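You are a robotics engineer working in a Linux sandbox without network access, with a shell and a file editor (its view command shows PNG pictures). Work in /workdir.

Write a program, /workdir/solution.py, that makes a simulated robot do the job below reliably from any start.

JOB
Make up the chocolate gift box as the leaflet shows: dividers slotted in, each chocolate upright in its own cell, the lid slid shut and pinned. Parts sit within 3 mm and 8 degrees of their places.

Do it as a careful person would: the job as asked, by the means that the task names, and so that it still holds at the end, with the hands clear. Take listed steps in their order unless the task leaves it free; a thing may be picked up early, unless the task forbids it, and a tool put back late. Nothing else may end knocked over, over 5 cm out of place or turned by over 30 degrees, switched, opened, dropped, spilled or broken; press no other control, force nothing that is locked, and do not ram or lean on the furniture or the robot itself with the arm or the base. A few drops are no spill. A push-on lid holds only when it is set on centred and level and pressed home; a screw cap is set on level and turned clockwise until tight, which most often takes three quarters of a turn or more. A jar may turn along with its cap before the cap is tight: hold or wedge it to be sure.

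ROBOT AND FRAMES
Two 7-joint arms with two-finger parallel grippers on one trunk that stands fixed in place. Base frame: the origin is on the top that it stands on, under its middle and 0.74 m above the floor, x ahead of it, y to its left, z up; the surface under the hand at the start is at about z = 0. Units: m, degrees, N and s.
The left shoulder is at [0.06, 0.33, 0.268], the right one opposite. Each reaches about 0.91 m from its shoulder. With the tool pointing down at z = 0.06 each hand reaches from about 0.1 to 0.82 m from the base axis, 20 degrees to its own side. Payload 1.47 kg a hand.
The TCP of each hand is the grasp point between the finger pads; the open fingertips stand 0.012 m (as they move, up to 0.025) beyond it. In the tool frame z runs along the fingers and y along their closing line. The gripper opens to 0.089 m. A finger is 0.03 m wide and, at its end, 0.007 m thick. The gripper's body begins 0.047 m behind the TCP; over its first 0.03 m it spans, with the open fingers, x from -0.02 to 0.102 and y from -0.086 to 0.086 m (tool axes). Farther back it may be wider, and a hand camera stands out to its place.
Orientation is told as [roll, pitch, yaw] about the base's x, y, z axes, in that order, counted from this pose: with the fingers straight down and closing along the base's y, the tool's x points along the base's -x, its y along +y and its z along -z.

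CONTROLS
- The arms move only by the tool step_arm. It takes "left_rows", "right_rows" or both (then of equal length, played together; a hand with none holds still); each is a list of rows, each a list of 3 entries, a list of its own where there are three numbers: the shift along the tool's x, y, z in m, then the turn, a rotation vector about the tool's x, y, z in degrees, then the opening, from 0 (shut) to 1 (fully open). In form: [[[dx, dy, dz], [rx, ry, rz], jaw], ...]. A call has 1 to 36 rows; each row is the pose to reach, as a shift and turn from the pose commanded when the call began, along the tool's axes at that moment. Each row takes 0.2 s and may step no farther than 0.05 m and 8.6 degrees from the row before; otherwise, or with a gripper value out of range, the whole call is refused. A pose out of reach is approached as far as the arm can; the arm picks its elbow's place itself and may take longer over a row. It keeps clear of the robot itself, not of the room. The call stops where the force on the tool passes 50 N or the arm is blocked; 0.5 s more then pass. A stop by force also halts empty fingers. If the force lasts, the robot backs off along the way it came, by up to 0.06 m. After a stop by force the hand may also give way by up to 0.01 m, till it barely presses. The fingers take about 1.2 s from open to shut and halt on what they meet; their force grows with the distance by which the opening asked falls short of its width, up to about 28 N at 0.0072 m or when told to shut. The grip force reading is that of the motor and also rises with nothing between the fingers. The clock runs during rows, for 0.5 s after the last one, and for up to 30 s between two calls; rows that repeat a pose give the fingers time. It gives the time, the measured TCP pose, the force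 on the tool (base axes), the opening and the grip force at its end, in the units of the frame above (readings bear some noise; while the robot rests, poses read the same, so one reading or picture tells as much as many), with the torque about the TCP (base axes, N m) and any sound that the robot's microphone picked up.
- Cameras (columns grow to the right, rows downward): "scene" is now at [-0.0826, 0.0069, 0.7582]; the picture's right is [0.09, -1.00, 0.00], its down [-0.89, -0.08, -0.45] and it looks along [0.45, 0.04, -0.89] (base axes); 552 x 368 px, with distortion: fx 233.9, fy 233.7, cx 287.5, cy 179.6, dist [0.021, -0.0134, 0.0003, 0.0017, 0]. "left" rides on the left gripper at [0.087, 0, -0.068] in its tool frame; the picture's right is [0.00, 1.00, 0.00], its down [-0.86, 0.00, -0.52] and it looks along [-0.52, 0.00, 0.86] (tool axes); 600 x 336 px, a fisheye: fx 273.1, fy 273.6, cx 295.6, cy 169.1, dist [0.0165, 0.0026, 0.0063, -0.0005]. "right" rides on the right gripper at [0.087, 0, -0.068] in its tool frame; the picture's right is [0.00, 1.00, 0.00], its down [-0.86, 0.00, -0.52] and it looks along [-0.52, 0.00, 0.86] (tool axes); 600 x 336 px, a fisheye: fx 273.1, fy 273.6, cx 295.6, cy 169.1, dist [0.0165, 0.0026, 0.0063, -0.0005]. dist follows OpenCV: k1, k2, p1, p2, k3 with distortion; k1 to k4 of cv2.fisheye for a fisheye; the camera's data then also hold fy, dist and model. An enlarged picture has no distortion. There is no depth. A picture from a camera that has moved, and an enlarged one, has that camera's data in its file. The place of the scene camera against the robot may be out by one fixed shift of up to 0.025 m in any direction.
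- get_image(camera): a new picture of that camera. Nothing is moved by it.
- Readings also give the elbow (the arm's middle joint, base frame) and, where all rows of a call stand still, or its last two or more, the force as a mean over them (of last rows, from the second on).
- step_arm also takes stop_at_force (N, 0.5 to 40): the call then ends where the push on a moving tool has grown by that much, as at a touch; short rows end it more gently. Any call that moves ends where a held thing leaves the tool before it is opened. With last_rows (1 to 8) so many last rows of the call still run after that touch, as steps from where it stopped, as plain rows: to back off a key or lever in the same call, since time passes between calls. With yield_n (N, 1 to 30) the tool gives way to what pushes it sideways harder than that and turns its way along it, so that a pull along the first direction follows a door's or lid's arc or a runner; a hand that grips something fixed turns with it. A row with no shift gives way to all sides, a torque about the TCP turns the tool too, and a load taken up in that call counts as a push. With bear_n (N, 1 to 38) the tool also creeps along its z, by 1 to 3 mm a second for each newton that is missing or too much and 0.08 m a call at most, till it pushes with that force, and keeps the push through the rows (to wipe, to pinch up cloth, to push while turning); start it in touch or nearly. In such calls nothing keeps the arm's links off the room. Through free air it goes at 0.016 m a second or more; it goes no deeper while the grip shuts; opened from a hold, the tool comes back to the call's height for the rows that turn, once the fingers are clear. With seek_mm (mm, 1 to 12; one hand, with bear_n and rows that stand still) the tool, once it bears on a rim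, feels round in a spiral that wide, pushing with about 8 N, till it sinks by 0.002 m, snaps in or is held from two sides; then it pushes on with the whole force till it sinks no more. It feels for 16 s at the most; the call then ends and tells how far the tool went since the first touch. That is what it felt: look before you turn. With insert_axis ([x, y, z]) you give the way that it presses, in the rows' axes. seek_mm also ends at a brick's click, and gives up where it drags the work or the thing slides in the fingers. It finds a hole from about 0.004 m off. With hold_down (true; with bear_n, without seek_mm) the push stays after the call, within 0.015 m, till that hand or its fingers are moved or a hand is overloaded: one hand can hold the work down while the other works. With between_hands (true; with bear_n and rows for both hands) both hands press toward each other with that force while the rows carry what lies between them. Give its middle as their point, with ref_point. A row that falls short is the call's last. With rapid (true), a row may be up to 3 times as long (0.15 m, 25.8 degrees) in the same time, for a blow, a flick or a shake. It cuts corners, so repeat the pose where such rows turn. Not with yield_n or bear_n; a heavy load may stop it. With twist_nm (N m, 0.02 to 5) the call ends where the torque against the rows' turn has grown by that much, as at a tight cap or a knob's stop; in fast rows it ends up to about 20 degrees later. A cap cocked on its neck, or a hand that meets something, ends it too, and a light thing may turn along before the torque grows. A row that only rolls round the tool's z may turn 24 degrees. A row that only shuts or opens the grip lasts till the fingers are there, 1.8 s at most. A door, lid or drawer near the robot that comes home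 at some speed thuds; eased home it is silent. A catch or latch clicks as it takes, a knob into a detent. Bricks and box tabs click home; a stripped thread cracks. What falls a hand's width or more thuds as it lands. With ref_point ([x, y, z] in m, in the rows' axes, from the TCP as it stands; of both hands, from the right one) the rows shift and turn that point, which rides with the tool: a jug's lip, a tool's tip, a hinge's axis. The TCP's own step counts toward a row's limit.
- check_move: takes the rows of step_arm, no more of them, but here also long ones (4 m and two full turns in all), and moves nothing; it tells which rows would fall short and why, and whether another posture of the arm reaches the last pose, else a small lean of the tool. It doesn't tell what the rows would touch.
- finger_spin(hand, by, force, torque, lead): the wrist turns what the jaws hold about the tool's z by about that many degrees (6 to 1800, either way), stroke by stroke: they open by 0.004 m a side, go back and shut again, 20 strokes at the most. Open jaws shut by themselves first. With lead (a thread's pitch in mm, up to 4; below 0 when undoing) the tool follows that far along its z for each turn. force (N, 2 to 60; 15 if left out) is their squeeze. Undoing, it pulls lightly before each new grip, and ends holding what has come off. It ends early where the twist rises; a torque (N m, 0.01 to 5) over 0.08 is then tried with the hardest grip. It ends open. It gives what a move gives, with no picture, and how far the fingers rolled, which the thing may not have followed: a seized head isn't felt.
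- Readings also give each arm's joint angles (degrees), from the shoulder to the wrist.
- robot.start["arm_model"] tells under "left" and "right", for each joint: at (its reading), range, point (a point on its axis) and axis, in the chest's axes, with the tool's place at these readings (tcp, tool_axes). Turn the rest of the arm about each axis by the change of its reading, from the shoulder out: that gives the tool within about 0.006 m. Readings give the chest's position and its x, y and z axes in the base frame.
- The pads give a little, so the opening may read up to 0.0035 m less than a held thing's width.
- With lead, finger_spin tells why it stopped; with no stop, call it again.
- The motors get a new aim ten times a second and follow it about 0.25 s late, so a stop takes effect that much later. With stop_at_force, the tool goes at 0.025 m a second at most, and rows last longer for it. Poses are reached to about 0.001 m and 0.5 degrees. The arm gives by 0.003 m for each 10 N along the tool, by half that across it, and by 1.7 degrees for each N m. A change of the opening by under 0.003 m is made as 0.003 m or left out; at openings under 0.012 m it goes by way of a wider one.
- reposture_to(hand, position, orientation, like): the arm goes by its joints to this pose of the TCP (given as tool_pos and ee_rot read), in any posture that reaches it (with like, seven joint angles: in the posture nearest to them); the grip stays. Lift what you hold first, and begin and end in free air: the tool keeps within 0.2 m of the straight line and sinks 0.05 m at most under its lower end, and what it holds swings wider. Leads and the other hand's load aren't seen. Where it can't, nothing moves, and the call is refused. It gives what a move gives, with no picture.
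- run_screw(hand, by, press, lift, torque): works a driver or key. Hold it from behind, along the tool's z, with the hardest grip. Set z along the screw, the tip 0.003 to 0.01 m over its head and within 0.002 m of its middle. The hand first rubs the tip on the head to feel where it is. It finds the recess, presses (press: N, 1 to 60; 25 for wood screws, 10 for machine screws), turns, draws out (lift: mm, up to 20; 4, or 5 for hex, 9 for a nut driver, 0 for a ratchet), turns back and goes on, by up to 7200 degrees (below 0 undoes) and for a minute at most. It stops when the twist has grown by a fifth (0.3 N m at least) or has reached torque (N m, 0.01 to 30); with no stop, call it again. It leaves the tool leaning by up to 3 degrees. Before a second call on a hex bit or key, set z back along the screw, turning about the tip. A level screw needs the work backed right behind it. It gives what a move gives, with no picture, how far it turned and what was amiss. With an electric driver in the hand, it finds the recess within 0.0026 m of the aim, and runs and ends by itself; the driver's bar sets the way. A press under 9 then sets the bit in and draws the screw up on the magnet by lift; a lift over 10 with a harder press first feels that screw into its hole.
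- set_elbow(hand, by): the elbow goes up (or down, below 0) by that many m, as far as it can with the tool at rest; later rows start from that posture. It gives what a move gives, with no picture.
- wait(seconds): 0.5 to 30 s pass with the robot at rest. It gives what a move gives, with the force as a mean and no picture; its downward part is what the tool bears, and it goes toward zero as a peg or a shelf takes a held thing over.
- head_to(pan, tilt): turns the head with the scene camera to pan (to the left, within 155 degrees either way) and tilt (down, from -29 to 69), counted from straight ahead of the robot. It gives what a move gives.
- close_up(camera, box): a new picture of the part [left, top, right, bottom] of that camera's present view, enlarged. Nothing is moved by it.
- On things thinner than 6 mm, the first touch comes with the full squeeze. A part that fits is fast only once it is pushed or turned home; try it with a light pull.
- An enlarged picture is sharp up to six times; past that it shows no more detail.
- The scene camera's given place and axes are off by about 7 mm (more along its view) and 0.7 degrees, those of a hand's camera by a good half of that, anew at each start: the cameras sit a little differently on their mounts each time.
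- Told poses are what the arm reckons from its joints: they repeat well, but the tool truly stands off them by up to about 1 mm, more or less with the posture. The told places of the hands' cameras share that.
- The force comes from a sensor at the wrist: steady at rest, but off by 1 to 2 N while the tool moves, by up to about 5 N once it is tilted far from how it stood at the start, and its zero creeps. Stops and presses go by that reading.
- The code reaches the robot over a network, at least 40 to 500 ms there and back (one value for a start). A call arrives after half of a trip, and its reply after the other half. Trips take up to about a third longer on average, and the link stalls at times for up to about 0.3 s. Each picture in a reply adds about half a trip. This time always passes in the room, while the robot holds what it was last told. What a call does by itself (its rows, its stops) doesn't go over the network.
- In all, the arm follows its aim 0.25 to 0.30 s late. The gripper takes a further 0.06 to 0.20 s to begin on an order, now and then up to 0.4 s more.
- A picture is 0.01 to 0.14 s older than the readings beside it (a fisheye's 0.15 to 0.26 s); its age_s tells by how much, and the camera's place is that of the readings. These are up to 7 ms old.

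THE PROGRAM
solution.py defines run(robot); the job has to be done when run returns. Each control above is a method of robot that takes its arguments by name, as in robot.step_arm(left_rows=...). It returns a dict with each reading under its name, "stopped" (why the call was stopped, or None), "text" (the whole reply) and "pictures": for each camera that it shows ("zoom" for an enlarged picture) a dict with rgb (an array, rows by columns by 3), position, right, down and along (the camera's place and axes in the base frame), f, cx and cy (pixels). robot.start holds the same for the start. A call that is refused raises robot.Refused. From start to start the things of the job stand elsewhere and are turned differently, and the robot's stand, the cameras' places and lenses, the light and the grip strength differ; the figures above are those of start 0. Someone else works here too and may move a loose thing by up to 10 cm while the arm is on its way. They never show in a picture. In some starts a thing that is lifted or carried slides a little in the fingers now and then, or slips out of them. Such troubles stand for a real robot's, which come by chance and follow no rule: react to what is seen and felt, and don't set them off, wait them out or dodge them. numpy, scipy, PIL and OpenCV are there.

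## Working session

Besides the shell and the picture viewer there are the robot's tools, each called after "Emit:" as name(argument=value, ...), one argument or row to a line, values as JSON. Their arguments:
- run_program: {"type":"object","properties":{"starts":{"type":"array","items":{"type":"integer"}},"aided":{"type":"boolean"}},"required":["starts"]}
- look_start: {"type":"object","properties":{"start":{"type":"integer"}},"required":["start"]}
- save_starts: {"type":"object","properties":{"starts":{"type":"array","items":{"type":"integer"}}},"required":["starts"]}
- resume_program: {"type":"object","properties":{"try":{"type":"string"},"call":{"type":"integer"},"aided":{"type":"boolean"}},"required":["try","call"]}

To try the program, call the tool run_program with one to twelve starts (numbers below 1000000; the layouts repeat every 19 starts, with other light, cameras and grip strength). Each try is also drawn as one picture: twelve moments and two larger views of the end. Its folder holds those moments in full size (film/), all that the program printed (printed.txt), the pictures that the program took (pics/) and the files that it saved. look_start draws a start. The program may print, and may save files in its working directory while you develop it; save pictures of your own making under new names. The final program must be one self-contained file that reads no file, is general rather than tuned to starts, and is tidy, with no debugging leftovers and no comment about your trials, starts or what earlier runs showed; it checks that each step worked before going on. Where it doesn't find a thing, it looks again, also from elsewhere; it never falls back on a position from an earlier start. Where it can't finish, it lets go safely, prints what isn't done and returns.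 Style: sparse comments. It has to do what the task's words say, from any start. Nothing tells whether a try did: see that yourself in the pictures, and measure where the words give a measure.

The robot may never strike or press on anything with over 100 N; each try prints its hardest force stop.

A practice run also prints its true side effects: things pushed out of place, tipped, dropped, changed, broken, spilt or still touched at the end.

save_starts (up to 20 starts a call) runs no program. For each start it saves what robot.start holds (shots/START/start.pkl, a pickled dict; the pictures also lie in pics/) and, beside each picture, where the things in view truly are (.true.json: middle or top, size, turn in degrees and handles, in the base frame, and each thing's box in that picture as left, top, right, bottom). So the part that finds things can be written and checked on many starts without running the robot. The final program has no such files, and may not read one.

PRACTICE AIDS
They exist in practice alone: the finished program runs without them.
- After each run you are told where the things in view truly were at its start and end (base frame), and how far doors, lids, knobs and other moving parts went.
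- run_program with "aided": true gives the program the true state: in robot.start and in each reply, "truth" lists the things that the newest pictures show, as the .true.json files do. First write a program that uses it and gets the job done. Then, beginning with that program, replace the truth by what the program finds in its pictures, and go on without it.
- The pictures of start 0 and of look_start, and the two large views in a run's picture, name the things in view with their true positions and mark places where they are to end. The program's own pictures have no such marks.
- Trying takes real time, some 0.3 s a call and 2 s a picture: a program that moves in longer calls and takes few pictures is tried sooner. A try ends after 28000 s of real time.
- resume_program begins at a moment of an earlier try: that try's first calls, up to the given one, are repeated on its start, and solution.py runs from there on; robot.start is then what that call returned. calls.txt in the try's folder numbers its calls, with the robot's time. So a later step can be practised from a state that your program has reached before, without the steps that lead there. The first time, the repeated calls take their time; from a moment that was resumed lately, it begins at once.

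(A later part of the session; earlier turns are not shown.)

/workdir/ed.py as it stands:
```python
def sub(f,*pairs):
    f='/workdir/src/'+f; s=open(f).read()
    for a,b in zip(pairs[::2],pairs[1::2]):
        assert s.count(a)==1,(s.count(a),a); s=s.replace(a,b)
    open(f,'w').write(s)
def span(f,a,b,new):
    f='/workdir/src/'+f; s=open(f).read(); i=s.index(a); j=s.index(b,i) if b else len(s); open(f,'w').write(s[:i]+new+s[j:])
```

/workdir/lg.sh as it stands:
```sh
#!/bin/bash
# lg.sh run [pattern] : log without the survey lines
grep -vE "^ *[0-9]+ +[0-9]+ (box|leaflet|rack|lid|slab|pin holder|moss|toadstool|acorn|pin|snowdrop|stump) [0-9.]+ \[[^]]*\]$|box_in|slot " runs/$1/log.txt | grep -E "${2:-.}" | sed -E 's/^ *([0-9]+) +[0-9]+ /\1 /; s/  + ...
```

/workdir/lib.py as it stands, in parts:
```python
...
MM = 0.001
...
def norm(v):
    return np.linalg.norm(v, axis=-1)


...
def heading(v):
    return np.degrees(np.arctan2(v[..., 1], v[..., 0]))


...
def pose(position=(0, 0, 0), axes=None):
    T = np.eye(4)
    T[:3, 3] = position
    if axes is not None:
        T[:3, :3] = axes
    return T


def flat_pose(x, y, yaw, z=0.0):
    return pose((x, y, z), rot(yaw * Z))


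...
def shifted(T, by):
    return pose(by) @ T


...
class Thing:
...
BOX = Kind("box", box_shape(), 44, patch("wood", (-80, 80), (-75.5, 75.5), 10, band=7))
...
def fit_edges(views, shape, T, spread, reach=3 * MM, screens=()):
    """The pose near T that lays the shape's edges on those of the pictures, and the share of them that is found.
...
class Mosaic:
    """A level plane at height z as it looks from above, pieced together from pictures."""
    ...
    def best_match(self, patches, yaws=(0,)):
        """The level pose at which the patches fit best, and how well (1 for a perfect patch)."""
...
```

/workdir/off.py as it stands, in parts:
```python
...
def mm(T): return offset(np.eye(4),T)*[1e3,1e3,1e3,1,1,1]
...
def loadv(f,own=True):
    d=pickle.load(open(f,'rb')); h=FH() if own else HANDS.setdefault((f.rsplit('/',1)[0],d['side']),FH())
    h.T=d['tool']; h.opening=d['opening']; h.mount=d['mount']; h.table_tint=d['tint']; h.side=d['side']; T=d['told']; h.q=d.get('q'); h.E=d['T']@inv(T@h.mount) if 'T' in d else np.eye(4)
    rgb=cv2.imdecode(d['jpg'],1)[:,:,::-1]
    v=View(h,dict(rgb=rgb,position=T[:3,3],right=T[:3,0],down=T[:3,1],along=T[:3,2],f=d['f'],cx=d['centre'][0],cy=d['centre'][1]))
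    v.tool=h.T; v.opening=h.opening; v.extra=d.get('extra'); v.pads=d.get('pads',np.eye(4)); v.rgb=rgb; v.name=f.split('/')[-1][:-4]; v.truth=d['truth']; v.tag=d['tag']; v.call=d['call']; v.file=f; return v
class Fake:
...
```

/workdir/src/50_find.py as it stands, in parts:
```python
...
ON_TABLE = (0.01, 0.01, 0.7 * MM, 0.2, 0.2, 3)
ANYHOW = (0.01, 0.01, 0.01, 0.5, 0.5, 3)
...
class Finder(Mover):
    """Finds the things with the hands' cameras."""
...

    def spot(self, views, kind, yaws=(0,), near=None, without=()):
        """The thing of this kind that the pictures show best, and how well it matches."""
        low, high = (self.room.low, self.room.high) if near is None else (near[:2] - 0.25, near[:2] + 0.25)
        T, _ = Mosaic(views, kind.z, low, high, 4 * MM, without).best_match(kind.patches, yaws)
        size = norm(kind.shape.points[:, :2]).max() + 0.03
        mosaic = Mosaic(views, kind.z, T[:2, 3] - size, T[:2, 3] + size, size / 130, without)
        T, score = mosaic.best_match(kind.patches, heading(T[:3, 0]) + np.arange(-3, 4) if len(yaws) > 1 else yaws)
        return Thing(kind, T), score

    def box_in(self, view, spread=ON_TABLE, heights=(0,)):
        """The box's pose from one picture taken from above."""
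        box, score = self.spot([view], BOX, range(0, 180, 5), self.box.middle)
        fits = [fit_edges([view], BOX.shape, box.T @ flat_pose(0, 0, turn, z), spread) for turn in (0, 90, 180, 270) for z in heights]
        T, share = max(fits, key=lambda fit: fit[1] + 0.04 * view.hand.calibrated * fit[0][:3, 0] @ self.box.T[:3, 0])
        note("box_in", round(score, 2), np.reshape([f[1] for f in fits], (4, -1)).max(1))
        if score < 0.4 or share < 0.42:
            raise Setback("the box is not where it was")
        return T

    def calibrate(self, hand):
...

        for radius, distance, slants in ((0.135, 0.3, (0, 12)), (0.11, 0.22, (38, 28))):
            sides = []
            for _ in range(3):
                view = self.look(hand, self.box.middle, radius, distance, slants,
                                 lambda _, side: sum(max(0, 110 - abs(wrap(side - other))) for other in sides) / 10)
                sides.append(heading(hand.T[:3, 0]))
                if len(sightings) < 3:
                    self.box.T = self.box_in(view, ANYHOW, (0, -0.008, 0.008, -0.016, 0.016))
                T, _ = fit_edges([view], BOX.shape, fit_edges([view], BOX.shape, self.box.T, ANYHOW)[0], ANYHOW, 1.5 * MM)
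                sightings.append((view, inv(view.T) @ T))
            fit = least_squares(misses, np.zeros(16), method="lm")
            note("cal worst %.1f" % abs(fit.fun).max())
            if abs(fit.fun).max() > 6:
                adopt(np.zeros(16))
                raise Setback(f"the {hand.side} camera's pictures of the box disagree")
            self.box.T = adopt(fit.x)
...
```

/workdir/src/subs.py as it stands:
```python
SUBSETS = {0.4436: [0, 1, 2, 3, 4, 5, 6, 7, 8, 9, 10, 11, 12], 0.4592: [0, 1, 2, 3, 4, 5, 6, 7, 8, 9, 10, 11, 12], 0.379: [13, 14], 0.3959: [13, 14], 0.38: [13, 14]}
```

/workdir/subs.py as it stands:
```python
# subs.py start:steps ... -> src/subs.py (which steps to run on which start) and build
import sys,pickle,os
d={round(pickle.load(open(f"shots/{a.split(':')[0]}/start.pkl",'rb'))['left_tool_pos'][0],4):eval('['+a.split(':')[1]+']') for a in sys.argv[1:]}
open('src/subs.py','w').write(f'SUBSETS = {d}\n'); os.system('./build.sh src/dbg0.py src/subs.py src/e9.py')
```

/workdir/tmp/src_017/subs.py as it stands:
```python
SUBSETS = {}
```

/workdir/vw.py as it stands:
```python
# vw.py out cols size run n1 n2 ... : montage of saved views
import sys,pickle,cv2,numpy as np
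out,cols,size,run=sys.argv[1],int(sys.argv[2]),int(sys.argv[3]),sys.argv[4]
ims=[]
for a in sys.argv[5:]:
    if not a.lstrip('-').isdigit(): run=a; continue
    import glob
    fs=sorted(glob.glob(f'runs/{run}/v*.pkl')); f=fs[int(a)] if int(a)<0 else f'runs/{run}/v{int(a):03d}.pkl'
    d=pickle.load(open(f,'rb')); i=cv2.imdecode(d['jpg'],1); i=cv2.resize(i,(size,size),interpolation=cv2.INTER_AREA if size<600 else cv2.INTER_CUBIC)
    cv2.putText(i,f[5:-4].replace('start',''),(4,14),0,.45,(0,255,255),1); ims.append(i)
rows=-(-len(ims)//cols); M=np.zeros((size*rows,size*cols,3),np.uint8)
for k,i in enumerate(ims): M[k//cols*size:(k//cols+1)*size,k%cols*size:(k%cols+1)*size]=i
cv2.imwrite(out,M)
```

Emit:
run_program(
  starts=[0,6,7,9,8,5,10,11,14,15,17,23],
  aided=true,
)

```text
start 0: the program ran to its end; ended at 1152 s after 602 calls; force stops 0; side effects: none; picture: runs/018_start0/film.png
truly, at the start (base frame, m): wooden chocolate box middle [0.369, 0.066, 0.023], turned -88.0 degrees; long divider middle [0.277, -0.309, 0.019], turned -112.0 degrees; long divider middle [0.315, -0.325, 0.019], turned -112.0 degrees; short divider middle [0.354, -0.341, 0.019], turned -112.0 degrees; short divider middle [0.393, -0.357, 0.019], turned -112.0 degrees; moss chocolate middle [0.476, 0.228, 0.013], turned -78.0 degrees; toadstool chocolate middle [0.429, 0.286, 0.026], turned -76.0 degrees; stump chocolate middle [0.292, 0.454, 0.012], turned 117.0 degrees; snowdrop chocolate middle [0.225, 0.079, 0.014], turned -142.0 degrees; acorn chocolate middle [0.408, 0.434, 0.015], turned 129.0 degrees; moss chocolate middle [0.368, 0.498, 0.013], turned -100.0 degrees; toadstool chocolate middle [0.257, 0.186, 0.014], turned -157.0 degrees;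 stump chocolate middle [0.185, 0.134, 0.012], turned -9.0 degrees; snowdrop chocolate middle [0.212, -0.068, 0.014], turned 24.0 degrees; sliding lid middle [0.338, -0.13, 0.009], turned -96.0 degrees; toadstool lock pin middle [0.114, 0.201, 0.006], turned 9.0 degrees
truly, at the end (base frame, m): wooden chocolate box middle [0.369, 0.067, 0.023], turned -88.0 degrees; long divider middle [0.392, 0.068, 0.015], turned -88.0 degrees; long divider middle [0.348, 0.066, 0.015], turned -88.0 degrees; short divider middle [0.37, 0.044, 0.015], turned 2.0 degrees; short divider middle [0.368, 0.09, 0.015], turned 2.0 degrees; moss chocolate middle [0.325, 0.112, 0.018], turned -34.0 degrees; toadstool chocolate middle [0.327, 0.065, 0.019], turned -146.0 degrees; stump chocolate middle [0.328, 0.017, 0.017], turned -47.0 degrees; snowdrop chocolate middle [0.416, 0.022, 0.019], turned 62.0 degrees; acorn chocolate middle [0.369, 0.066, 0.02], turned -33.0 degrees; moss chocolate middle [0.371, 0.02, 0.018], turned -139.0 degrees; toadstool chocolate middle [0.41, 0.113, 0.019], turned -144.0 degrees; stump chocolate middle [0.413, 0.069, 0.017], turned 65.0 degrees; snowdrop chocolate middle [0.368, 0.113, 0.019], turned 54.0 degrees; sliding lid middle [0.338, -0.13, 0.009], turned -96.0 degrees; toadstool lock pin middle [0.114, 0.201, 0.006], turned 9.0 degrees

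start 6: the program ran to its end; ended at 415 s after 169 calls; force stops 0; side effects: none; picture: runs/018_start6/film.png
truly, at the start (base frame, m): wooden chocolate box middle [0.365, -0.025, 0.023], turned -94.0 degrees; long divider middle [0.188, -0.44, 0.019], turned -62.0 degrees; long divider middle [0.225, -0.42, 0.019], turned -62.0 degrees; short divider middle [0.262, -0.4, 0.019], turned -62.0 degrees; short divider middle [0.299, -0.38, 0.019], turned -62.0 degrees; moss chocolate middle [0.404, 0.331, 0.013], turned 59.0 degrees; toadstool chocolate middle [0.245, 0.22, 0.014], turned 90.0 degrees; stump chocolate middle [0.235, 0.029, 0.012], turned 116.0 degrees; snowdrop chocolate middle [0.361, 0.235, 0.026], turned -6.0 degrees; acorn chocolate middle [0.308, 0.242, 0.027], turned 119.0 degrees; moss chocolate middle [0.245, 0.102, 0.013], turned 1.0 degrees; toadstool chocolate middle [0.461, 0.1, 0.014], turned -174.0 degrees; stump chocolate middle [0.38, 0.409, 0.012], turned 33.0 degrees; snowdrop chocolate middle [0.473, 0.266, 0.014], turned 150.0 degrees; sliding lid middle [0.243, -0.205, 0.009], turned -89.0 degrees; toadstool lock pin middle [0.302, 0.387, 0.006], turned 107.0 degrees
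truly, at the end (base frame, m): wooden chocolate box middle [0.365, -0.025, 0.023], turned -94.0 degrees; long divider middle [0.188, -0.44, 0.019], turned -62.0 degrees; long divider middle [0.225, -0.42, 0.019], turned -62.0 degrees; short divider middle [0.262, -0.4, 0.019], turned -62.0 degrees; short divider middle [0.299, -0.38, 0.019], turned -62.0 degrees; moss chocolate middle [0.404, 0.331, 0.013], turned 59.0 degrees; toadstool chocolate middle [0.245, 0.22, 0.014], turned 90.0 degrees; stump chocolate middle [0.235, 0.029, 0.012], turned 116.0 degrees; snowdrop chocolate middle [0.361, 0.235, 0.026], turned -6.0 degrees; acorn chocolate middle [0.308, 0.242, 0.027], turned 119.0 degrees; moss chocolate middle [0.245, 0.102, 0.013], turned 1.0 degrees; toadstool chocolate middle [0.461, 0.1, 0.014], turned -174.0 degrees; stump chocolate middle [0.38, 0.409, 0.012], turned 33.0 degrees; snowdrop chocolate middle [0.473, 0.266, 0.014], turned 150.0 degrees; sliding lid middle [0.243, -0.205, 0.009], turned -89.0 degrees; toadstool lock pin middle [0.302, 0.387, 0.006], turned 107.0 degrees

start 7: the program ran to its end; ended at 312 s after 163 calls; force stops 0; side effects: none; picture: runs/018_start7/film.png
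truly, at the start (base frame, m): wooden chocolate box middle [0.368, -0.041, 0.023], turned -91.0 degrees; long divider middle [0.313, -0.453, 0.019], turned -79.0 degrees; long divider middle [0.354, -0.445, 0.019], turned -79.0 degrees; short divider middle [0.395, -0.437, 0.019], turned -79.0 degrees; short divider middle [0.437, -0.429, 0.019], turned -79.0 degrees; moss chocolate middle [0.24, 0.119, 0.013], turned 167.0 degrees; toadstool chocolate middle [0.463, 0.243, 0.014], turned -46.0 degrees; stump chocolate middle [0.199, 0.276, 0.012], turned 124.0 degrees; snowdrop chocolate middle [0.425, 0.292, 0.014], turned -7.0 degrees; acorn chocolate middle [0.218, 0.025, 0.015], turned 149.0 degrees; moss chocolate middle [0.445, 0.346, 0.013], turned -162.0 degrees; toadstool chocolate middle [0.384, 0.397, 0.014], turned 41.0 degrees; stump chocolate middle [0.253, 0.361, 0.012], turned -110.0 degrees; snowdrop chocolate middle [0.47, 0.075, 0.014], turned 155.0 degrees; sliding lid middle [0.394, -0.241, 0.009], turned -68.0 degrees; toadstool lock pin middle [0.357, 0.3, 0.006], turned 76.0 degrees
truly, at the end (base frame, m): wooden chocolate box middle [0.368, -0.04, 0.023], turned -91.0 degrees; long divider middle [0.313, -0.453, 0.019], turned -79.0 degrees; long divider middle [0.354, -0.445, 0.019], turned -79.0 degrees; short divider middle [0.395, -0.437, 0.019], turned -79.0 degrees; short divider middle [0.437, -0.429, 0.019], turned -79.0 degrees; moss chocolate middle [0.24, 0.119, 0.013], turned 167.0 degrees; toadstool chocolate middle [0.463, 0.243, 0.014], turned -46.0 degrees; stump chocolate middle [0.199, 0.276, 0.012], turned 124.0 degrees; snowdrop chocolate middle [0.425, 0.292, 0.014], turned -7.0 degrees; acorn chocolate middle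 [0.218, 0.025, 0.015], turned 149.0 degrees; moss chocolate middle [0.445, 0.346, 0.013], turned -162.0 degrees; toadstool chocolate middle [0.384, 0.397, 0.014], turned 41.0 degrees; stump chocolate middle [0.253, 0.361, 0.012], turned -110.0 degrees; snowdrop chocolate middle [0.47, 0.075, 0.014], turned 155.0 degrees; sliding lid middle [0.368, -0.042, 0.046], turned -91.0 degrees; toadstool lock pin middle [0.366, -0.114, 0.051], turned 142.0 degrees

start 9: the program ran to its end; ended at 394 s after 209 calls; force stops 0; side effects: none; picture: runs/018_start9/film.png
truly, at the start (base frame, m): wooden chocolate box middle [0.348, -0.026, 0.023], turned -90.0 degrees; long divider middle [0.337, -0.401, 0.019], turned -116.0 degrees; long divider middle [0.374, -0.42, 0.019], turned -116.0 degrees; short divider middle [0.412, -0.438, 0.019], turned -116.0 degrees; short divider middle [0.45, -0.456, 0.019], turned -116.0 degrees; moss chocolate middle [0.455, 0.181, 0.015], turned 31.0 degrees; toadstool chocolate middle [0.324, 0.421, 0.014], turned -104.0 degrees; stump chocolate middle [0.237, -0.075, 0.012], turned -138.0 degrees; snowdrop chocolate middle [0.461, -0.064, 0.014], turned 101.0 degrees; acorn chocolate middle [0.214, 0.278, 0.015], turned -27.0 degrees; moss chocolate middle [0.331, 0.094, 0.025], turned 115.0 degrees; toadstool chocolate middle [0.412, 0.344, 0.014], turned -83.0 degrees; stump chocolate middle [0.461, -0.137, 0.012], turned -59.0 degrees; snowdrop chocolate middle [0.204, -0.011, 0.014], turned 75.0 degrees; sliding lid middle [0.298, -0.222, 0.009], turned 24.0 degrees; toadstool lock pin middle [0.163, 0.231, 0.006], turned -173.0 degrees
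truly, at the end (base frame, m): wooden chocolate box middle [0.349, -0.019, 0.023], turned -89.0 degrees; long divider middle [0.337, -0.401, 0.019], turned -116.0 degrees; long divider middle [0.374, -0.42, 0.019], turned -116.0 degrees; short divider middle [0.412, -0.438, 0.019], turned -116.0 degrees; short divider middle [0.45, -0.456, 0.019], turned -116.0 degrees; moss chocolate middle [0.455, 0.181, 0.015], turned 31.0 degrees; toadstool chocolate middle [0.324, 0.421, 0.014], turned -104.0 degrees; stump chocolate middle [0.237, -0.075, 0.012], turned -138.0 degrees; snowdrop chocolate middle [0.461, -0.064, 0.014], turned 101.0 degrees; acorn chocolate middle [0.214, 0.278, 0.015], turned -27.0 degrees; moss chocolate middle [0.331, 0.094, 0.025], turned 115.0 degrees; toadstool chocolate middle [0.412, 0.344, 0.014], turned -83.0 degrees; stump chocolate middle [0.461, -0.137, 0.012], turned -59.0 degrees; snowdrop chocolate middle [0.204, -0.011, 0.014], turned 75.0 degrees; sliding lid middle [0.349, -0.02, 0.046], turned -89.0 degrees; toadstool lock pin middle [0.35, -0.093, 0.051], turned 53.0 degrees

start 8: the program ran to its end; ended at 264 s after 140 calls; force stops 0; side effects: none; picture: runs/018_start8/film.png
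truly, at the start (base frame, m): wooden chocolate box middle [0.373, -0.045, 0.023], turned -90.0 degrees; long divider middle [0.186, -0.418, 0.019], turned -76.0 degrees; long divider middle [0.226, -0.408, 0.019], turned -76.0 degrees; short divider middle [0.267, -0.398, 0.019], turned -76.0 degrees; short divider middle [0.308, -0.387, 0.019], turned -76.0 degrees; moss chocolate middle [0.309, 0.131, 0.025], turned -132.0 degrees; toadstool chocolate middle [0.476, 0.168, 0.014], turned 121.0 degrees; stump chocolate middle [0.357, 0.402, 0.012], turned -97.0 degrees; snowdrop chocolate middle [0.474, 0.083, 0.014], turned -68.0 degrees; acorn chocolate middle [0.205, -0.063, 0.015], turned -93.0 degrees; moss chocolate middle [0.322, 0.219, 0.025], turned 179.0 degrees; toadstool chocolate middle [0.279, 0.35, 0.014], turned -63.0 degrees; stump chocolate middle [0.468, 0.296, 0.012], turned -15.0 degrees; snowdrop chocolate middle [0.238, 0.25, 0.014], turned -20.0 degrees; sliding lid middle [0.335, -0.225, 0.009], turned -90.0 degrees; toadstool lock pin middle [0.4, 0.374, 0.03], turned -16.0 degrees
truly, at the end (base frame, m): wooden chocolate box middle [0.372, -0.043, 0.023], turned -90.0 degrees; long divider middle [0.186, -0.418, 0.019], turned -76.0 degrees; long divider middle [0.226, -0.408, 0.019], turned -76.0 degrees; short divider middle [0.267, -0.398, 0.019], turned -76.0 degrees; short divider middle [0.308, -0.387, 0.019], turned -76.0 degrees; moss chocolate middle [0.309, 0.131, 0.025], turned -132.0 degrees; toadstool chocolate middle [0.476, 0.168, 0.014], turned 121.0 degrees; stump chocolate middle [0.357, 0.402, 0.012], turned -97.0 degrees; snowdrop chocolate middle [0.474, 0.083, 0.014], turned -68.0 degrees; acorn chocolate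 middle [0.205, -0.063, 0.015], turned -93.0 degrees; moss chocolate middle [0.322, 0.219, 0.025], turned 179.0 degrees; toadstool chocolate middle [0.279, 0.35, 0.014], turned -63.0 degrees; stump chocolate middle [0.468, 0.296, 0.012], turned -15.0 degrees; snowdrop chocolate middle [0.238, 0.25, 0.014], turned -20.0 degrees; sliding lid middle [0.373, -0.045, 0.046], turned -90.0 degrees; toadstool lock pin middle [0.372, -0.117, 0.051], turned 165.0 degrees

start 5: the program ran to its end; ended at 1689 s after 848 calls; force stops 0; side effects: none; picture: runs/018_start5/film.png
truly, at the start (base frame, m): wooden chocolate box middle [0.283, -0.075, 0.023], turned -85.0 degrees; long divider middle [0.364, -0.492, 0.019], turned -65.0 degrees; long divider middle [0.402, -0.474, 0.019], turned -65.0 degrees; short divider middle [0.44, -0.457, 0.019], turned -65.0 degrees; short divider middle [0.478, -0.439, 0.019], turned -65.0 degrees; moss chocolate middle [0.399, 0.242, 0.013], turned -108.0 degrees; toadstool chocolate middle [0.41, 0.18, 0.014], turned -115.0 degrees; stump chocolate middle [0.187, 0.19, 0.012], turned -107.0 degrees; snowdrop chocolate middle [0.403, 0.019, 0.011], turned 48.0 degrees; acorn chocolate middle [0.157, -0.028, 0.015], turned 146.0 degrees; moss chocolate middle [0.355, 0.191, 0.025], turned -36.0 degrees; toadstool chocolate middle [0.347, 0.364, 0.014], turned -169.0 degrees; stump chocolate middle [0.407, -0.172, 0.012], turned 124.0 degrees; snowdrop chocolate middle [0.151, -0.186, 0.014], turned -172.0 degrees; sliding lid middle [0.295, -0.26, 0.009], turned -93.0 degrees; toadstool lock pin middle [0.117, 0.223, 0.006], turned -79.0 degrees
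truly, at the end (base frame, m): wooden chocolate box middle [0.283, -0.074, 0.023], turned -85.0 degrees; long divider middle [0.305, -0.072, 0.015], turned -85.0 degrees; long divider middle [0.261, -0.076, 0.015], turned 95.0 degrees; short divider middle [0.285, -0.097, 0.015], turned 5.0 degrees; short divider middle [0.281, -0.05, 0.015], turned 5.0 degrees; moss chocolate middle [0.287, -0.121, 0.018], turned -148.0 degrees; toadstool chocolate middle [0.24, -0.077, 0.019], turned -114.0 degrees; stump chocolate middle [0.244, -0.124, 0.017], turned -120.0 degrees; snowdrop chocolate middle [0.329, -0.116, 0.019], turned -66.0 degrees; acorn chocolate middle [0.282, -0.074, 0.02], turned 156.0 degrees; moss chocolate middle [0.235, -0.032, 0.018], turned -50.0 degrees; toadstool chocolate middle [0.322, -0.023, 0.019], turned 52.0 degrees; stump chocolate middle [0.327, -0.07, 0.017], turned 170.0 degrees; snowdrop chocolate middle [0.278, -0.027, 0.019], turned 22.0 degrees; sliding lid middle [0.283, -0.076, 0.046], turned -85.0 degrees; toadstool lock pin middle [0.289, -0.147, 0.051], turned 66.0 degrees

start 10: the program ran to its end; ended at 1411 s after 796 calls; force stops 0; side effects: none; picture: runs/018_start10/film.png
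truly, at the start (base frame, m): wooden chocolate box middle [0.348, -0.026, 0.023], turned -90.0 degrees; long divider middle [0.343, -0.468, 0.019], turned -61.0 degrees; long divider middle [0.379, -0.448, 0.019], turned -61.0 degrees; short divider middle [0.416, -0.428, 0.019], turned -61.0 degrees; short divider middle [0.453, -0.407, 0.019], turned -61.0 degrees; moss chocolate middle [0.46, 0.122, 0.013], turned 139.0 degrees; toadstool chocolate middle [0.422, 0.327, 0.014], turned 117.0 degrees; stump chocolate middle [0.453, -0.025, 0.012], turned 4.0 degrees; snowdrop chocolate middle [0.488, 0.23, 0.014], turned -77.0 degrees; acorn chocolate middle [0.285, 0.383, 0.015], turned -127.0 degrees; moss chocolate middle [0.466, 0.027, 0.013], turned -29.0 degrees; toadstool chocolate middle [0.405, 0.068, 0.013], turned -175.0 degrees; stump chocolate middle [0.357, 0.267, 0.024], turned -54.0 degrees; snowdrop chocolate middle [0.221, 0.266, 0.014], turned -78.0 degrees; sliding lid middle [0.397, -0.244, 0.009], turned -87.0 degrees; toadstool lock pin middle [0.211, -0.033, 0.006], turned -145.0 degrees
truly, at the end (base frame, m): wooden chocolate box middle [0.345, -0.014, 0.023], turned -90.0 degrees; long divider middle [0.367, -0.014, 0.015], turned -90.0 degrees; long divider middle [0.323, -0.014, 0.015], turned 90.0 degrees; short divider middle [0.346, -0.037, 0.015], turned 0.0 degrees; short divider middle [0.346, 0.01, 0.015], turned 0.0 degrees; moss chocolate middle [0.345, -0.061, 0.018], turned 51.0 degrees; toadstool chocolate middle [0.391, 0.032, 0.019], turned -19.0 degrees; stump chocolate middle [0.302, -0.061, 0.017], turned 9.0 degrees; snowdrop chocolate middle [0.389, -0.061, 0.019], turned 70.0 degrees; acorn chocolate middle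 [0.345, -0.014, 0.02], turned -170.0 degrees; moss chocolate middle [0.302, 0.033, 0.018], turned 130.0 degrees; toadstool chocolate middle [0.302, -0.014, 0.019], turned 9.0 degrees; stump chocolate middle [0.39, -0.014, 0.017], turned -12.0 degrees; snowdrop chocolate middle [0.347, 0.032, 0.019], turned -34.0 degrees; sliding lid middle [0.346, -0.016, 0.046], turned -90.0 degrees; toadstool lock pin middle [0.345, -0.088, 0.051], turned -141.0 degrees

start 11: the program ran to its end; ended at 2670 s after 1619 calls; force stops 0; side effects: none; picture: runs/018_start11/film.png
truly, at the start (base frame, m): wooden chocolate box middle [0.278, -0.129, 0.023], turned -98.0 degrees; long divider middle [0.143, -0.546, 0.019], turned -68.0 degrees; long divider middle [0.182, -0.53, 0.019], turned -68.0 degrees; short divider middle [0.221, -0.514, 0.019], turned -68.0 degrees; short divider middle [0.259, -0.498, 0.019], turned -68.0 degrees; moss chocolate middle [0.238, 0.313, 0.013], turned 18.0 degrees; toadstool chocolate middle [0.348, 0.054, 0.014], turned 21.0 degrees; stump chocolate middle [0.271, 0.132, 0.024], turned 100.0 degrees; snowdrop chocolate middle [0.126, 0.178, 0.014], turned 135.0 degrees; acorn chocolate middle [0.101, -0.092, 0.015], turned -31.0 degrees; moss chocolate middle [0.141, -0.174, 0.013], turned -169.0 degrees; toadstool chocolate middle [0.318, -0.033, 0.013], turned -4.0 degrees; stump chocolate middle [0.363, 0.198, 0.012], turned -167.0 degrees; snowdrop chocolate middle [0.191, 0.15, 0.026], turned 27.0 degrees; sliding lid middle [0.242, -0.328, 0.009], turned -97.0 degrees; toadstool lock pin middle [0.324, 0.358, 0.006], turned -151.0 degrees
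truly, at the end (base frame, m): wooden chocolate box middle [0.278, -0.129, 0.023], turned -98.0 degrees; long divider middle [0.299, -0.132, 0.015], turned -98.0 degrees; long divider middle [0.256, -0.126, 0.015], turned 82.0 degrees; short divider middle [0.274, -0.152, 0.015], turned -8.0 degrees; short divider middle [0.281, -0.106, 0.015], turned -8.0 degrees; moss chocolate middle [0.272, -0.178, 0.018], turned -102.0 degrees; toadstool chocolate middle [0.328, -0.089, 0.019], turned -120.0 degrees; stump chocolate middle [0.227, -0.17, 0.017], turned -6.0 degrees; snowdrop chocolate middle [0.314, -0.181, 0.019], turned -172.0 degrees; acorn chocolate middle [0.278, -0.129, 0.02], turned 0.0 degrees; moss chocolate middle [0.241, -0.077, 0.018], turned 10.0 degrees; toadstool chocolate middle [0.233, -0.123, 0.019], turned 54.0 degrees; stump chocolate middle [0.32, -0.135, 0.017], turned 91.0 degrees; snowdrop chocolate middle [0.284, -0.083, 0.019], turned -66.0 degrees; sliding lid middle [0.242, -0.328, 0.009], turned -97.0 degrees; toadstool lock pin middle [0.4, 0.2, 0.006], turned -117.0 degrees

start 14: the program ran to its end; ended at 1617 s after 869 calls; force stops 0; side effects: none; picture: runs/018_start14/film.png
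truly, at the start (base frame, m): wooden chocolate box middle [0.347, 0.057, 0.023], turned -91.0 degrees; long divider middle [0.325, -0.32, 0.019], turned -110.0 degrees; long divider middle [0.364, -0.334, 0.019], turned -110.0 degrees; short divider middle [0.404, -0.348, 0.019], turned -110.0 degrees; short divider middle [0.443, -0.362, 0.019], turned -110.0 degrees; moss chocolate middle [0.309, 0.425, 0.014], turned 93.0 degrees; toadstool chocolate middle [0.469, 0.052, 0.014], turned 30.0 degrees; stump chocolate middle [0.264, 0.403, 0.012], turned 1.0 degrees; snowdrop chocolate middle [0.474, 0.166, 0.014], turned 179.0 degrees; acorn chocolate middle [0.312, 0.212, 0.027], turned -135.0 degrees; moss chocolate middle [0.462, 0.249, 0.013], turned -86.0 degrees; toadstool chocolate middle [0.37, 0.507, 0.014], turned 141.0 degrees; stump chocolate middle [0.231, 0.1, 0.012], turned -175.0 degrees; snowdrop chocolate middle [0.229, 0.233, 0.011], turned 41.0 degrees; sliding lid middle [0.392, -0.13, 0.009], turned -78.0 degrees; toadstool lock pin middle [0.185, 0.39, 0.006], turned 16.0 degrees
truly, at the end (base frame, m): wooden chocolate box middle [0.351, 0.058, 0.023], turned -90.0 degrees; long divider middle [0.373, 0.057, 0.015], turned -90.0 degrees; long divider middle [0.329, 0.058, 0.015], turned -90.0 degrees; short divider middle [0.351, 0.034, 0.015], turned -1.0 degrees; short divider middle [0.352, 0.081, 0.015], turned 0.0 degrees; moss chocolate middle [0.309, 0.105, 0.018], turned 136.0 degrees; toadstool chocolate middle [0.308, 0.058, 0.019], turned -47.0 degrees; stump chocolate middle [0.307, 0.012, 0.017], turned -44.0 degrees; snowdrop chocolate middle [0.352, 0.104, 0.019], turned 173.0 degrees; acorn chocolate middle [0.351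, 0.058, 0.02], turned -123.0 degrees; moss chocolate middle [0.351, 0.011, 0.018], turned -148.0 degrees; toadstool chocolate middle [0.395, 0.104, 0.019], turned -23.0 degrees; stump chocolate middle [0.395, 0.058, 0.017], turned 153.0 degrees; snowdrop chocolate middle [0.395, 0.011, 0.019], turned -137.0 degrees; sliding lid middle [0.352, 0.056, 0.046], turned -90.0 degrees; toadstool lock pin middle [0.185, 0.39, 0.006], turned 16.0 degrees

start 15: the program ran to its end; ended at 480 s after 176 calls; force stops 0; side effects: none; picture: runs/018_start15/film.png
truly, at the start (base frame, m): wooden chocolate box middle [0.344, -0.032, 0.023], turned -83.0 degrees; long divider middle [0.259, -0.417, 0.019], turned -93.0 degrees; long divider middle [0.3, -0.419, 0.019], turned -93.0 degrees; short divider middle [0.342, -0.421, 0.019], turned -93.0 degrees; short divider middle [0.384, -0.423, 0.019], turned -93.0 degrees; moss chocolate middle [0.36, 0.244, 0.025], turned -72.0 degrees; toadstool chocolate middle [0.398, 0.4, 0.014], turned 151.0 degrees; stump chocolate middle [0.2, 0.1, 0.012], turned 8.0 degrees; snowdrop chocolate middle [0.344, 0.409, 0.014], turned 40.0 degrees; acorn chocolate middle [0.225, -0.082, 0.015], turned 92.0 degrees; moss chocolate middle [0.203, 0.284, 0.013], turned 157.0 degrees; toadstool chocolate middle [0.473, 0.055, 0.014], turned 9.0 degrees; stump chocolate middle [0.416, 0.149, 0.017], turned 138.0 degrees; snowdrop chocolate middle [0.19, 0.028, 0.014], turned -157.0 degrees; sliding lid middle [0.392, -0.223, 0.009], turned -94.0 degrees; toadstool lock pin middle [0.554, 0.317, 0.006], turned -4.0 degrees
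truly, at the end (base frame, m): wooden chocolate box middle [0.344, -0.032, 0.023], turned -83.0 degrees; long divider middle [0.259, -0.417, 0.019], turned -93.0 degrees; long divider middle [0.3, -0.419, 0.019], turned -93.0 degrees; short divider middle [0.342, -0.421, 0.019], turned -93.0 degrees; short divider middle [0.384, -0.423, 0.019], turned -93.0 degrees; moss chocolate middle [0.36, 0.244, 0.025], turned -72.0 degrees; toadstool chocolate middle [0.398, 0.4, 0.014], turned 151.0 degrees; stump chocolate middle [0.2, 0.1, 0.012], turned 8.0 degrees; snowdrop chocolate middle [0.344, 0.409, 0.014], turned 40.0 degrees; acorn chocolate middle [0.225, -0.082, 0.015], turned 92.0 degrees; moss chocolate middle [0.203, 0.284, 0.013], turned 157.0 degrees; toadstool chocolate middle [0.473, 0.055, 0.014], turned 9.0 degrees; stump chocolate middle [0.416, 0.149, 0.017], turned 138.0 degrees; snowdrop chocolate middle [0.19, 0.028, 0.014], turned -157.0 degrees; sliding lid middle [0.392, -0.223, 0.009], turned -94.0 degrees; toadstool lock pin middle [0.554, 0.317, 0.006], turned -4.0 degrees

start 17: the program ran to its end; ended at 1278 s after 614 calls; force stops 0; side effects: none; picture: runs/018_start17/film.png
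truly, at the start (base frame, m): wooden chocolate box middle [0.322, -0.025, 0.023], turned -68.0 degrees; long divider middle [0.285, -0.449, 0.019], turned -58.0 degrees; long divider middle [0.32, -0.427, 0.019], turned -58.0 degrees; short divider middle [0.356, -0.405, 0.019], turned -58.0 degrees; short divider middle [0.392, -0.382, 0.019], turned -58.0 degrees; moss chocolate middle [0.248, 0.165, 0.015], turned 15.0 degrees; toadstool chocolate middle [0.465, 0.207, 0.013], turned 87.0 degrees; stump chocolate middle [0.24, 0.114, 0.012], turned -4.0 degrees; snowdrop chocolate middle [0.473, 0.098, 0.014], turned 17.0 degrees; acorn chocolate middle [0.258, 0.344, 0.015], turned -77.0 degrees; moss chocolate middle [0.369, 0.185, 0.025], turned -127.0 degrees; toadstool chocolate middle [0.291, 0.409, 0.014], turned -125.0 degrees; stump chocolate middle [0.415, 0.34, 0.012], turned -70.0 degrees; snowdrop chocolate middle [0.483, 0.273, 0.014], turned 50.0 degrees; sliding lid middle [0.348, -0.223, 0.009], turned -90.0 degrees; toadstool lock pin middle [0.474, 0.043, 0.006], turned -37.0 degrees
truly, at the end (base frame, m): wooden chocolate box middle [0.323, -0.024, 0.023], turned -69.0 degrees; long divider middle [0.343, -0.016, 0.015], turned -69.0 degrees; long divider middle [0.303, -0.032, 0.015], turned -69.0 degrees; short divider middle [0.332, -0.046, 0.015], turned 21.0 degrees; short divider middle [0.314, -0.002, 0.015], turned 22.0 degrees; moss chocolate middle [0.265, 0.002, 0.018], turned -15.0 degrees; toadstool chocolate middle [0.283, -0.041, 0.019], turned -168.0 degrees; stump chocolate middle [0.3, -0.084, 0.017], turned -98.0 degrees; snowdrop chocolate middle [0.306, 0.019, 0.019], turned 81.0 degrees; acorn chocolate middle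 [0.323, -0.025, 0.02], turned -65.0 degrees; moss chocolate middle [0.34, -0.069, 0.018], turned -82.0 degrees; toadstool chocolate middle [0.347, 0.036, 0.019], turned -79.0 degrees; stump chocolate middle [0.364, -0.009, 0.017], turned 175.0 degrees; snowdrop chocolate middle [0.381, -0.052, 0.019], turned -140.0 degrees; sliding lid middle [0.348, -0.223, 0.009], turned -90.0 degrees; toadstool lock pin middle [0.474, 0.043, 0.006], turned -37.0 degrees

start 23: the program ran to its end; ended at 1632 s after 807 calls; force stops 0; side effects: none; picture: runs/018_start23/film.png
truly, at the start (base frame, m): wooden chocolate box middle [0.185, -0.104, 0.023], turned -88.0 degrees; long divider middle [0.116, -0.513, 0.019], turned -103.0 degrees; long divider middle [0.157, -0.522, 0.019], turned -103.0 degrees; short divider middle [0.198, -0.532, 0.019], turned -103.0 degrees; short divider middle [0.239, -0.541, 0.019], turned -103.0 degrees; moss chocolate middle [0.257, 0.198, 0.013], turned 136.0 degrees; toadstool chocolate middle [0.06, -0.08, 0.014], turned -132.0 degrees; stump chocolate middle [0.305, -0.023, 0.012], turned -11.0 degrees; snowdrop chocolate middle [0.32, 0.05, 0.011], turned -46.0 degrees; acorn chocolate middle [0.077, 0.046, 0.013], turned -85.0 degrees; moss chocolate middle [0.206, 0.153, 0.025], turned 111.0 degrees; toadstool chocolate middle [0.082, 0.095, 0.013], turned -83.0 degrees; stump chocolate middle [0.116, 0.237, 0.012], turned 151.0 degrees; snowdrop chocolate middle [0.068, -0.204, 0.014], turned 30.0 degrees; sliding lid middle [0.228, -0.306, 0.009], turned -89.0 degrees; toadstool lock pin middle [0.016, 0.189, 0.006], turned -143.0 degrees
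truly, at the end (base frame, m): wooden chocolate box middle [0.185, -0.104, 0.023], turned -88.0 degrees; long divider middle [0.207, -0.103, 0.015], turned -88.0 degrees; long divider middle [0.163, -0.104, 0.015], turned 92.0 degrees; short divider middle [0.186, -0.127, 0.015], turned -178.0 degrees; short divider middle [0.184, -0.08, 0.015], turned -178.0 degrees; moss chocolate middle [0.187, -0.151, 0.018], turned 136.0 degrees; toadstool chocolate middle [0.06, -0.08, 0.014], turned -132.0 degrees; stump chocolate middle [0.305, -0.023, 0.012], turned -11.0 degrees; snowdrop chocolate middle [0.231, -0.149, 0.019], turned -88.0 degrees; acorn chocolate middle [0.077, 0.046, 0.013], turned -85.0 degrees; moss chocolate middle [0.206, 0.153, 0.025], turned 111.0 degrees; toadstool chocolate middle [0.227, -0.055, 0.019], turned -178.0 degrees; stump chocolate middle [0.229, -0.102, 0.017], turned 82.0 degrees; snowdrop chocolate middle [0.182, -0.056, 0.019], turned -113.0 degrees; sliding lid middle [0.228, -0.306, 0.009], turned -89.0 degrees; toadstool lock pin middle [0.016, 0.189, 0.006], turned -143.0 degrees
```

```bash
cd /workdir; cat > sb.sh <<'EOF'
#!/bin/bash
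# sb.sh 018 : setbacks of all starts of a run
for r in runs/$1_*; do echo "== ${r#runs/}"; ./lg.sh ${r#runs/} 'SETBACK|GAVE|CRASH|Error| end |TWICE' 110 | sed 's/SETBACK //' | uniq -c -f1 | sed -E 's/^ +1 //; s/^ +([0-9]+) /\1x /'; done
EOF
chmod +x sb.sh; ./sb.sh 018
```

```text
== 018_start0
1152 end done 13
== 018_start10
716 the acorn slipped out of the fingers
996 the left hand finds no free way
1226 the lid sticks in its grooves
1230 the lid slipped out of the fingers
1411 end done 15
== 018_start11
2x 987 neither hand can get at the lid
6x 1308 the pin cannot be taken upright
2670 end NOT DONE 14
== 018_start14
695 the fingers missed the moss
1169 the fingers missed the pin
1225 LOOK TWICE {'snowdrop': 2}
3x 1271 the fingers missed the pin
1488 LOOK TWICE {'snowdrop': 2, 'stump': 3}
2x 1544 the fingers missed the pin
1617 end NOT DONE 14
== 018_start15
2x 134 the right camera's pictures of the box disagree
250 the box is not where it was
3x 332 the right camera's pictures of the box disagree
480 end NOT DONE 0
== 018_start17
6x 947 neither hand can get at the lid
1278 end NOT DONE 13
== 018_start23
193 LOOK TWICE {'pin': 1, 'toadstool': -1}
979 there is no room for the fingers beside the acorn
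1072 LOOK TWICE {'toadstool': -1, 'acorn': -1, 'stump': 1}
1124 there is no room for the fingers beside the acorn
1171 LOOK TWICE {'snowdrop': 1}
1221 there is no room for the fingers beside the acorn
1333 LOOK TWICE {'pin': 1, 'toadstool': -1, 'acorn': -1, 'stump': 1}
1385 there is no room for the fingers beside the acorn
1482 LOOK TWICE {'toadstool': -1, 'acorn': -1, 'stump': 1}
2x 1532 there is no room for the fingers beside the acorn
1631 end NOT DONE 9
== 018_start5
760 the moss is not where it should be
1079 the stump slipped out of the fingers
1553 the pin cannot be taken upright
1689 end done 15
== 018_start6
2x 123 the right camera's pictures of the box disagree
2x 248 the box is not where it was
2x 344 the right camera's pictures of the box disagree
415 end NOT DONE 0
== 018_start7
312 end done 2
== 018_start8
264 end done 2
== 018_start9
244 the pin slipped out of the fingers
394 end done 2
```

```bash
cd /workdir && for s in 6 15; do grep -E "box_in|cal " runs/018_start$s/log.txt | head -15 | cut -c1-100; done; grep -h "cal worst" runs/018*/log.txt | awk '{printf "%s ", $5}'; python3 vw.py tmp/m.png 3 450 018_start6 14 15 16 018_start15 14 15 16
```

```text
  48   97 box_in 0.91 [0.72 0.4  0.88 0.4 ]
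  58  122 box_in 0.91 [0.72 0.4  0.89 0.43]
  67  146 box_in 0.9 [0.7  0.43 0.86 0.4 ]
  67  148 cal worst 1.5
  84  168 cal worst 1.6
  86  169 cal left [ 6.2  -0.96 -0.39  0.06  0.4  -0.01] [-0.    0.06  0.04  0.01 -0.05 -0.03  0.04]
 103  228 box_in 0.61 [0.67 0.39 0.79 0.33]
 112  251 box_in 0.6 [0.62 0.38 0.79 0.38]
 123  274 box_in 0.67 [0.46 0.41 0.38 0.34]
 123  278 cal worst 711.5
 163  341 box_in 0.61 [0.67 0.38 0.79 0.37]
 172  356 box_in 0.6 [0.65 0.34 0.78 0.35]
 184  370 box_in 0.65 [0.48 0.49 0.41 0.32]
 184  371 cal worst 10.6
 227  421 box_in 0.61 [0.66 0.38 0.78 0.31]
  52  100 box_in 0.92 [0.65 0.35 0.79 0.37]
  62  126 box_in 0.93 [0.63 0.39 0.81 0.39]
  73  156 box_in 0.92 [0.66 0.37 0.8  0.39]
  73  157 cal worst 1.0
  92  176 cal worst 1.8
  94  177 cal left [ 2.3  -0.01  0.84 -0.13  0.3  -0.26] [ 0.   -0.02 -0.07  0.09  0.09 -0.07  0.09]
 112  240 box_in 0.66 [0.41 0.32 0.33 0.42]
 121  257 box_in 0.66 [0.51 0.34 0.37 0.47]
 134  281 box_in 0.66 [0.38 0.31 0.43 0.44]
 134  286 cal worst 715.7
 179  336 box_in 0.66 [0.4  0.33 0.33 0.42]
 188  357 box_in 0.67 [0.51 0.33 0.4  0.49]
 202  370 box_in 0.66 [0.34 0.3  0.38 0.42]
 202  371 cal worst 716.4
 250  423 box_in 0.66 [0.4  0.32 0.35 0.41]
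1.1 1.8 1.1 1.7 1.0 1.8 0.9 1.7 1.1 1.2 0.7 1.6 0.6 1.3 2.0 2.0 1.0 1.8 715.7 716.4 5.5 17.0 2042.6 701.4 1.3 1.3 0.8 1.2 0.9 1.6 1.6 1.5 0.8 1.2 1.6 1.7 1.5 1.6 711.5 10.6 1116.1 701.8 0.8 1.8 0.7 1.8 1.3 1.9 1.7 1.5 1.5 2.1 1.0 1.3 
```

View /workdir/tmp/m.png

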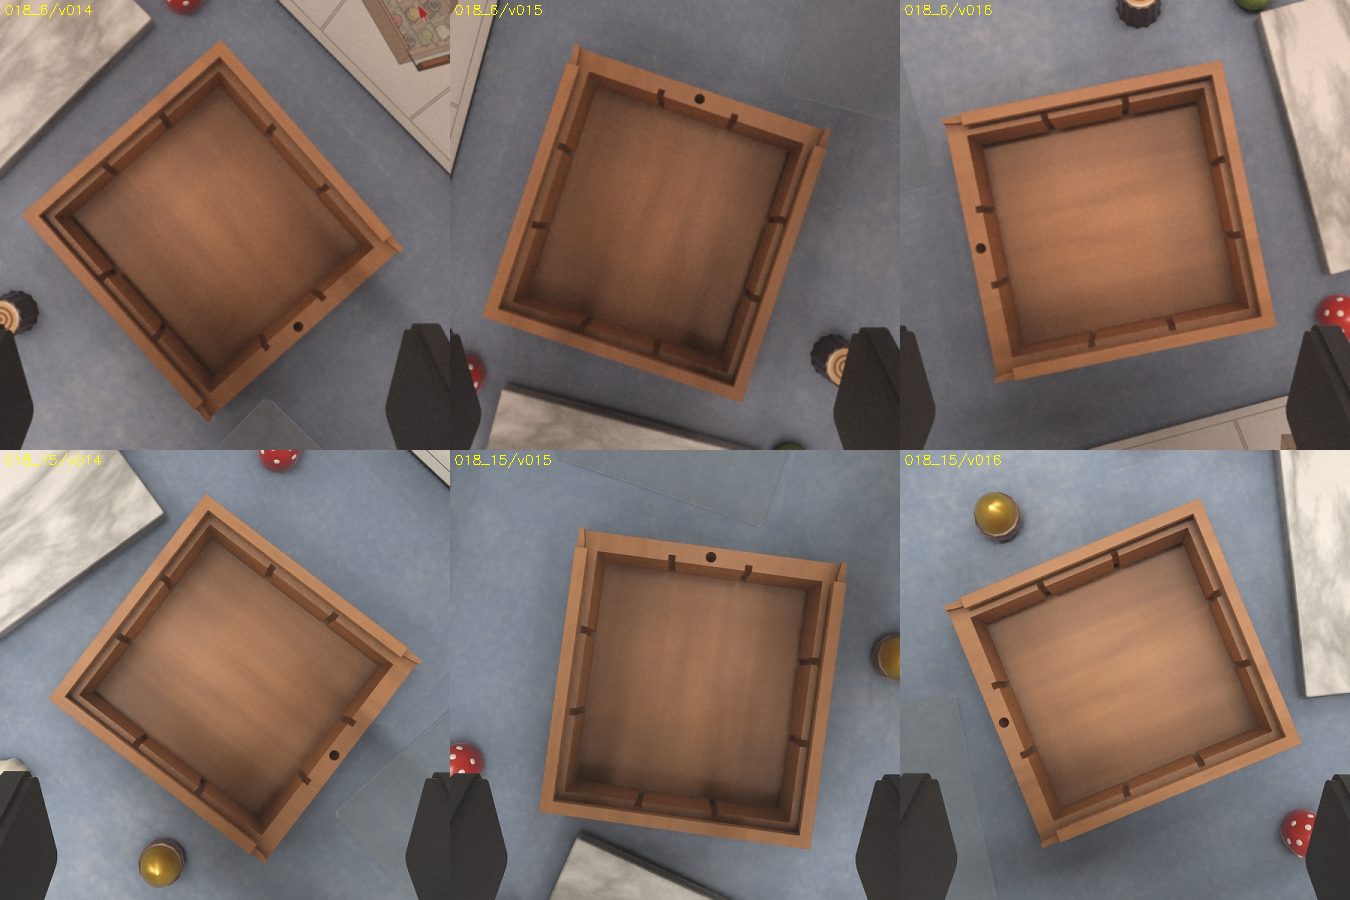

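```bash
cd /workdir && cat > tmp/e.py <<'EOF'
import sys; sys.path.insert(0,'/workdir')
from ed import *
span('50_find.py','    def spot','        T, share = max(fits','''    def spot(self, views, kind, yaws=(0,), near=None, without=(), heights=(0,)):
        """The thing of this kind that the pictures show best, and how well it matches."""
        low, high = (self.room.low, self.room.high) if near is None else (near[:2] - 0.25, near[:2] + 0.25)
        T, _ = Mosaic(views, kind.z, low, high, 4 * MM, without).best_match(kind.patches, yaws)
        size = norm(kind.shape.points[:, :2]).max() + 0.03
        yaws = heading(T[:3, 0]) + np.arange(-4, 5) if len(yaws) > 1 else yaws
        matches = {z: Mosaic(views, kind.z + z, T[:2, 3] - size, T[:2, 3] + size, size / 130, without).best_match(kind.patches, yaws)
                   for z in heights}
        z = max(matches, key=lambda z: matches[z][1])
        return Thing(kind, shifted(matches[z][0], z * Z)), matches[z][1]

    def box_in(self, view, spread=ON_TABLE, heights=(0,)):
        """The box's pose from one picture taken from above."""
        box, score = self.spot([view], BOX, range(0, 180, 5), self.box.middle, heights=heights)
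        fits = [fit_edges([view], BOX.shape, box.T @ flat_pose(0, 0, turn, z), spread)
                for turn in (0, 90, 180, 270) for z in (-spread[2] / 2, 0, spread[2] / 2)]
''')
sub('50_find.py','(0, -0.008, 0.008, -0.016, 0.016)','np.arange(-0.024, 0.025, 0.004)','share < 0.42','share < 0.5')
EOF
python3 tmp/e.py; python3 subs.py; cat > tmp/b2.py <<'EOF'
import sys; sys.path.insert(0,'/workdir')
from off import *
J=Finder(Fake(0))
for r,n in (('018_start15',14),('018_start15',15),('018_start15',16),('018_start6',14),('018_start6',16),('018_start5',14),('018_start5',8),('018_start10',15)):
    v=loadv(f'runs/{r}/v{n:03d}.pkl'); near=v.eye+v.T[:3,2]*(v.eye[2]/-v.T[2,2]); v.hand.calibrated=False
    J.box=Thing(BOX,pose(near)); t0=time.time()
    print(mm(J.box_in(v,ANYHOW,np.arange(-0.024, 0.025, 0.004))),round(time.time()-t0,1))
EOF
python3 tmp/b2.py; grep -h box_in runs/018_start{5,11,14}/log.txt | awk '$1>300' | cut -c1-70 | head -20; grep -hE "^ *[0-9]+ +[0-9]+ box [0-9]" runs/018*/log.txt | awk '{printf "%s ", $4}'
```

```text
1820 solution.py
box_in 0.68 [0.46 0.35 0.36 0.43]
 813  911 box_in 0.91 [0.6  0.31 0.75 0.26]
1128 1204 box_in 0.9 [0.58 0.26 0.73 0.25]
1601 1594 box_in 0.91 [0.45 0.24 0.58 0.21]
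1020 1153 box_in 0.92 [0.65 0.35 0.81 0.3 ]
1087 1209 box_in 0.91 [0.65 0.34 0.81 0.28]
1351 1416 box_in 0.91 [0.64 0.34 0.81 0.3 ]
1624 1620 box_in 0.91 [0.65 0.33 0.82 0.28]
1896 1812 box_in 0.91 [0.65 0.27 0.82 0.28]
2164 1985 box_in 0.91 [0.65 0.3  0.81 0.3 ]
2434 2210 box_in 0.91 [0.64 0.34 0.8  0.3 ]
 729  983 box_in 0.91 [0.59 0.27 0.74 0.29]
1233 1479 box_in 0.9 [0.47 0.22 0.61 0.17]
1301 1535 box_in 0.9 [0.44 0.2  0.58 0.25]
1380 1598 box_in 0.91 [0.45 0.19 0.59 0.24]
1501 1703 box_in 0.9 [0.47 0.2  0.6  0.18]
1577 1757 box_in 0.9 [0.45 0.24 0.58 0.22]
0.81 0.87 0.87 0.74 0.85 0.89 0.87 0.87 0.9 0.81 0.79 0.88 0.83 0.84 0.87 0.83 0.85 0.88 0.83 0.83 0.85 0.86 0.76 0.75 0.75 0.88 0.74 0.74 0.74 0.89 0.77 0.78 0.69 0.71 0.77 0.69 0.71 0.78 0.81 0.89 0.87 0.89 0.88 0.87 0.89 0.85 0.87 0.89 0.69 0.68 0.68 0.82 0.82 0.88 0.74 0.68 0.68 0.81 0.71 0.73 0.86 0.82 0.86 0.9 0.66 0.81 0.74 0.69 0.81 0.75 0.69 0.88 0.91 0.88 0.8 0.79 0.84 0.84 0.94 0.9 0.85 Traceback (most recent call last):
  File "/workdir/tmp/b2.py", line 7, in <module>
    print(mm(J.box_in(v,ANYHOW,np.arange(-0.024, 0.025, 0.004))),round(time.time()-t0,1))
             ~~~~~~~~^^^^^^^^^^^^^^^^^^^^^^^^^^^^^^^^^^^^^^^^^^
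  File "/workdir/lib.py", line 1092, in box_in
    raise Setback("the box is not where it was")
lib.Setback: the box is not where it was
```

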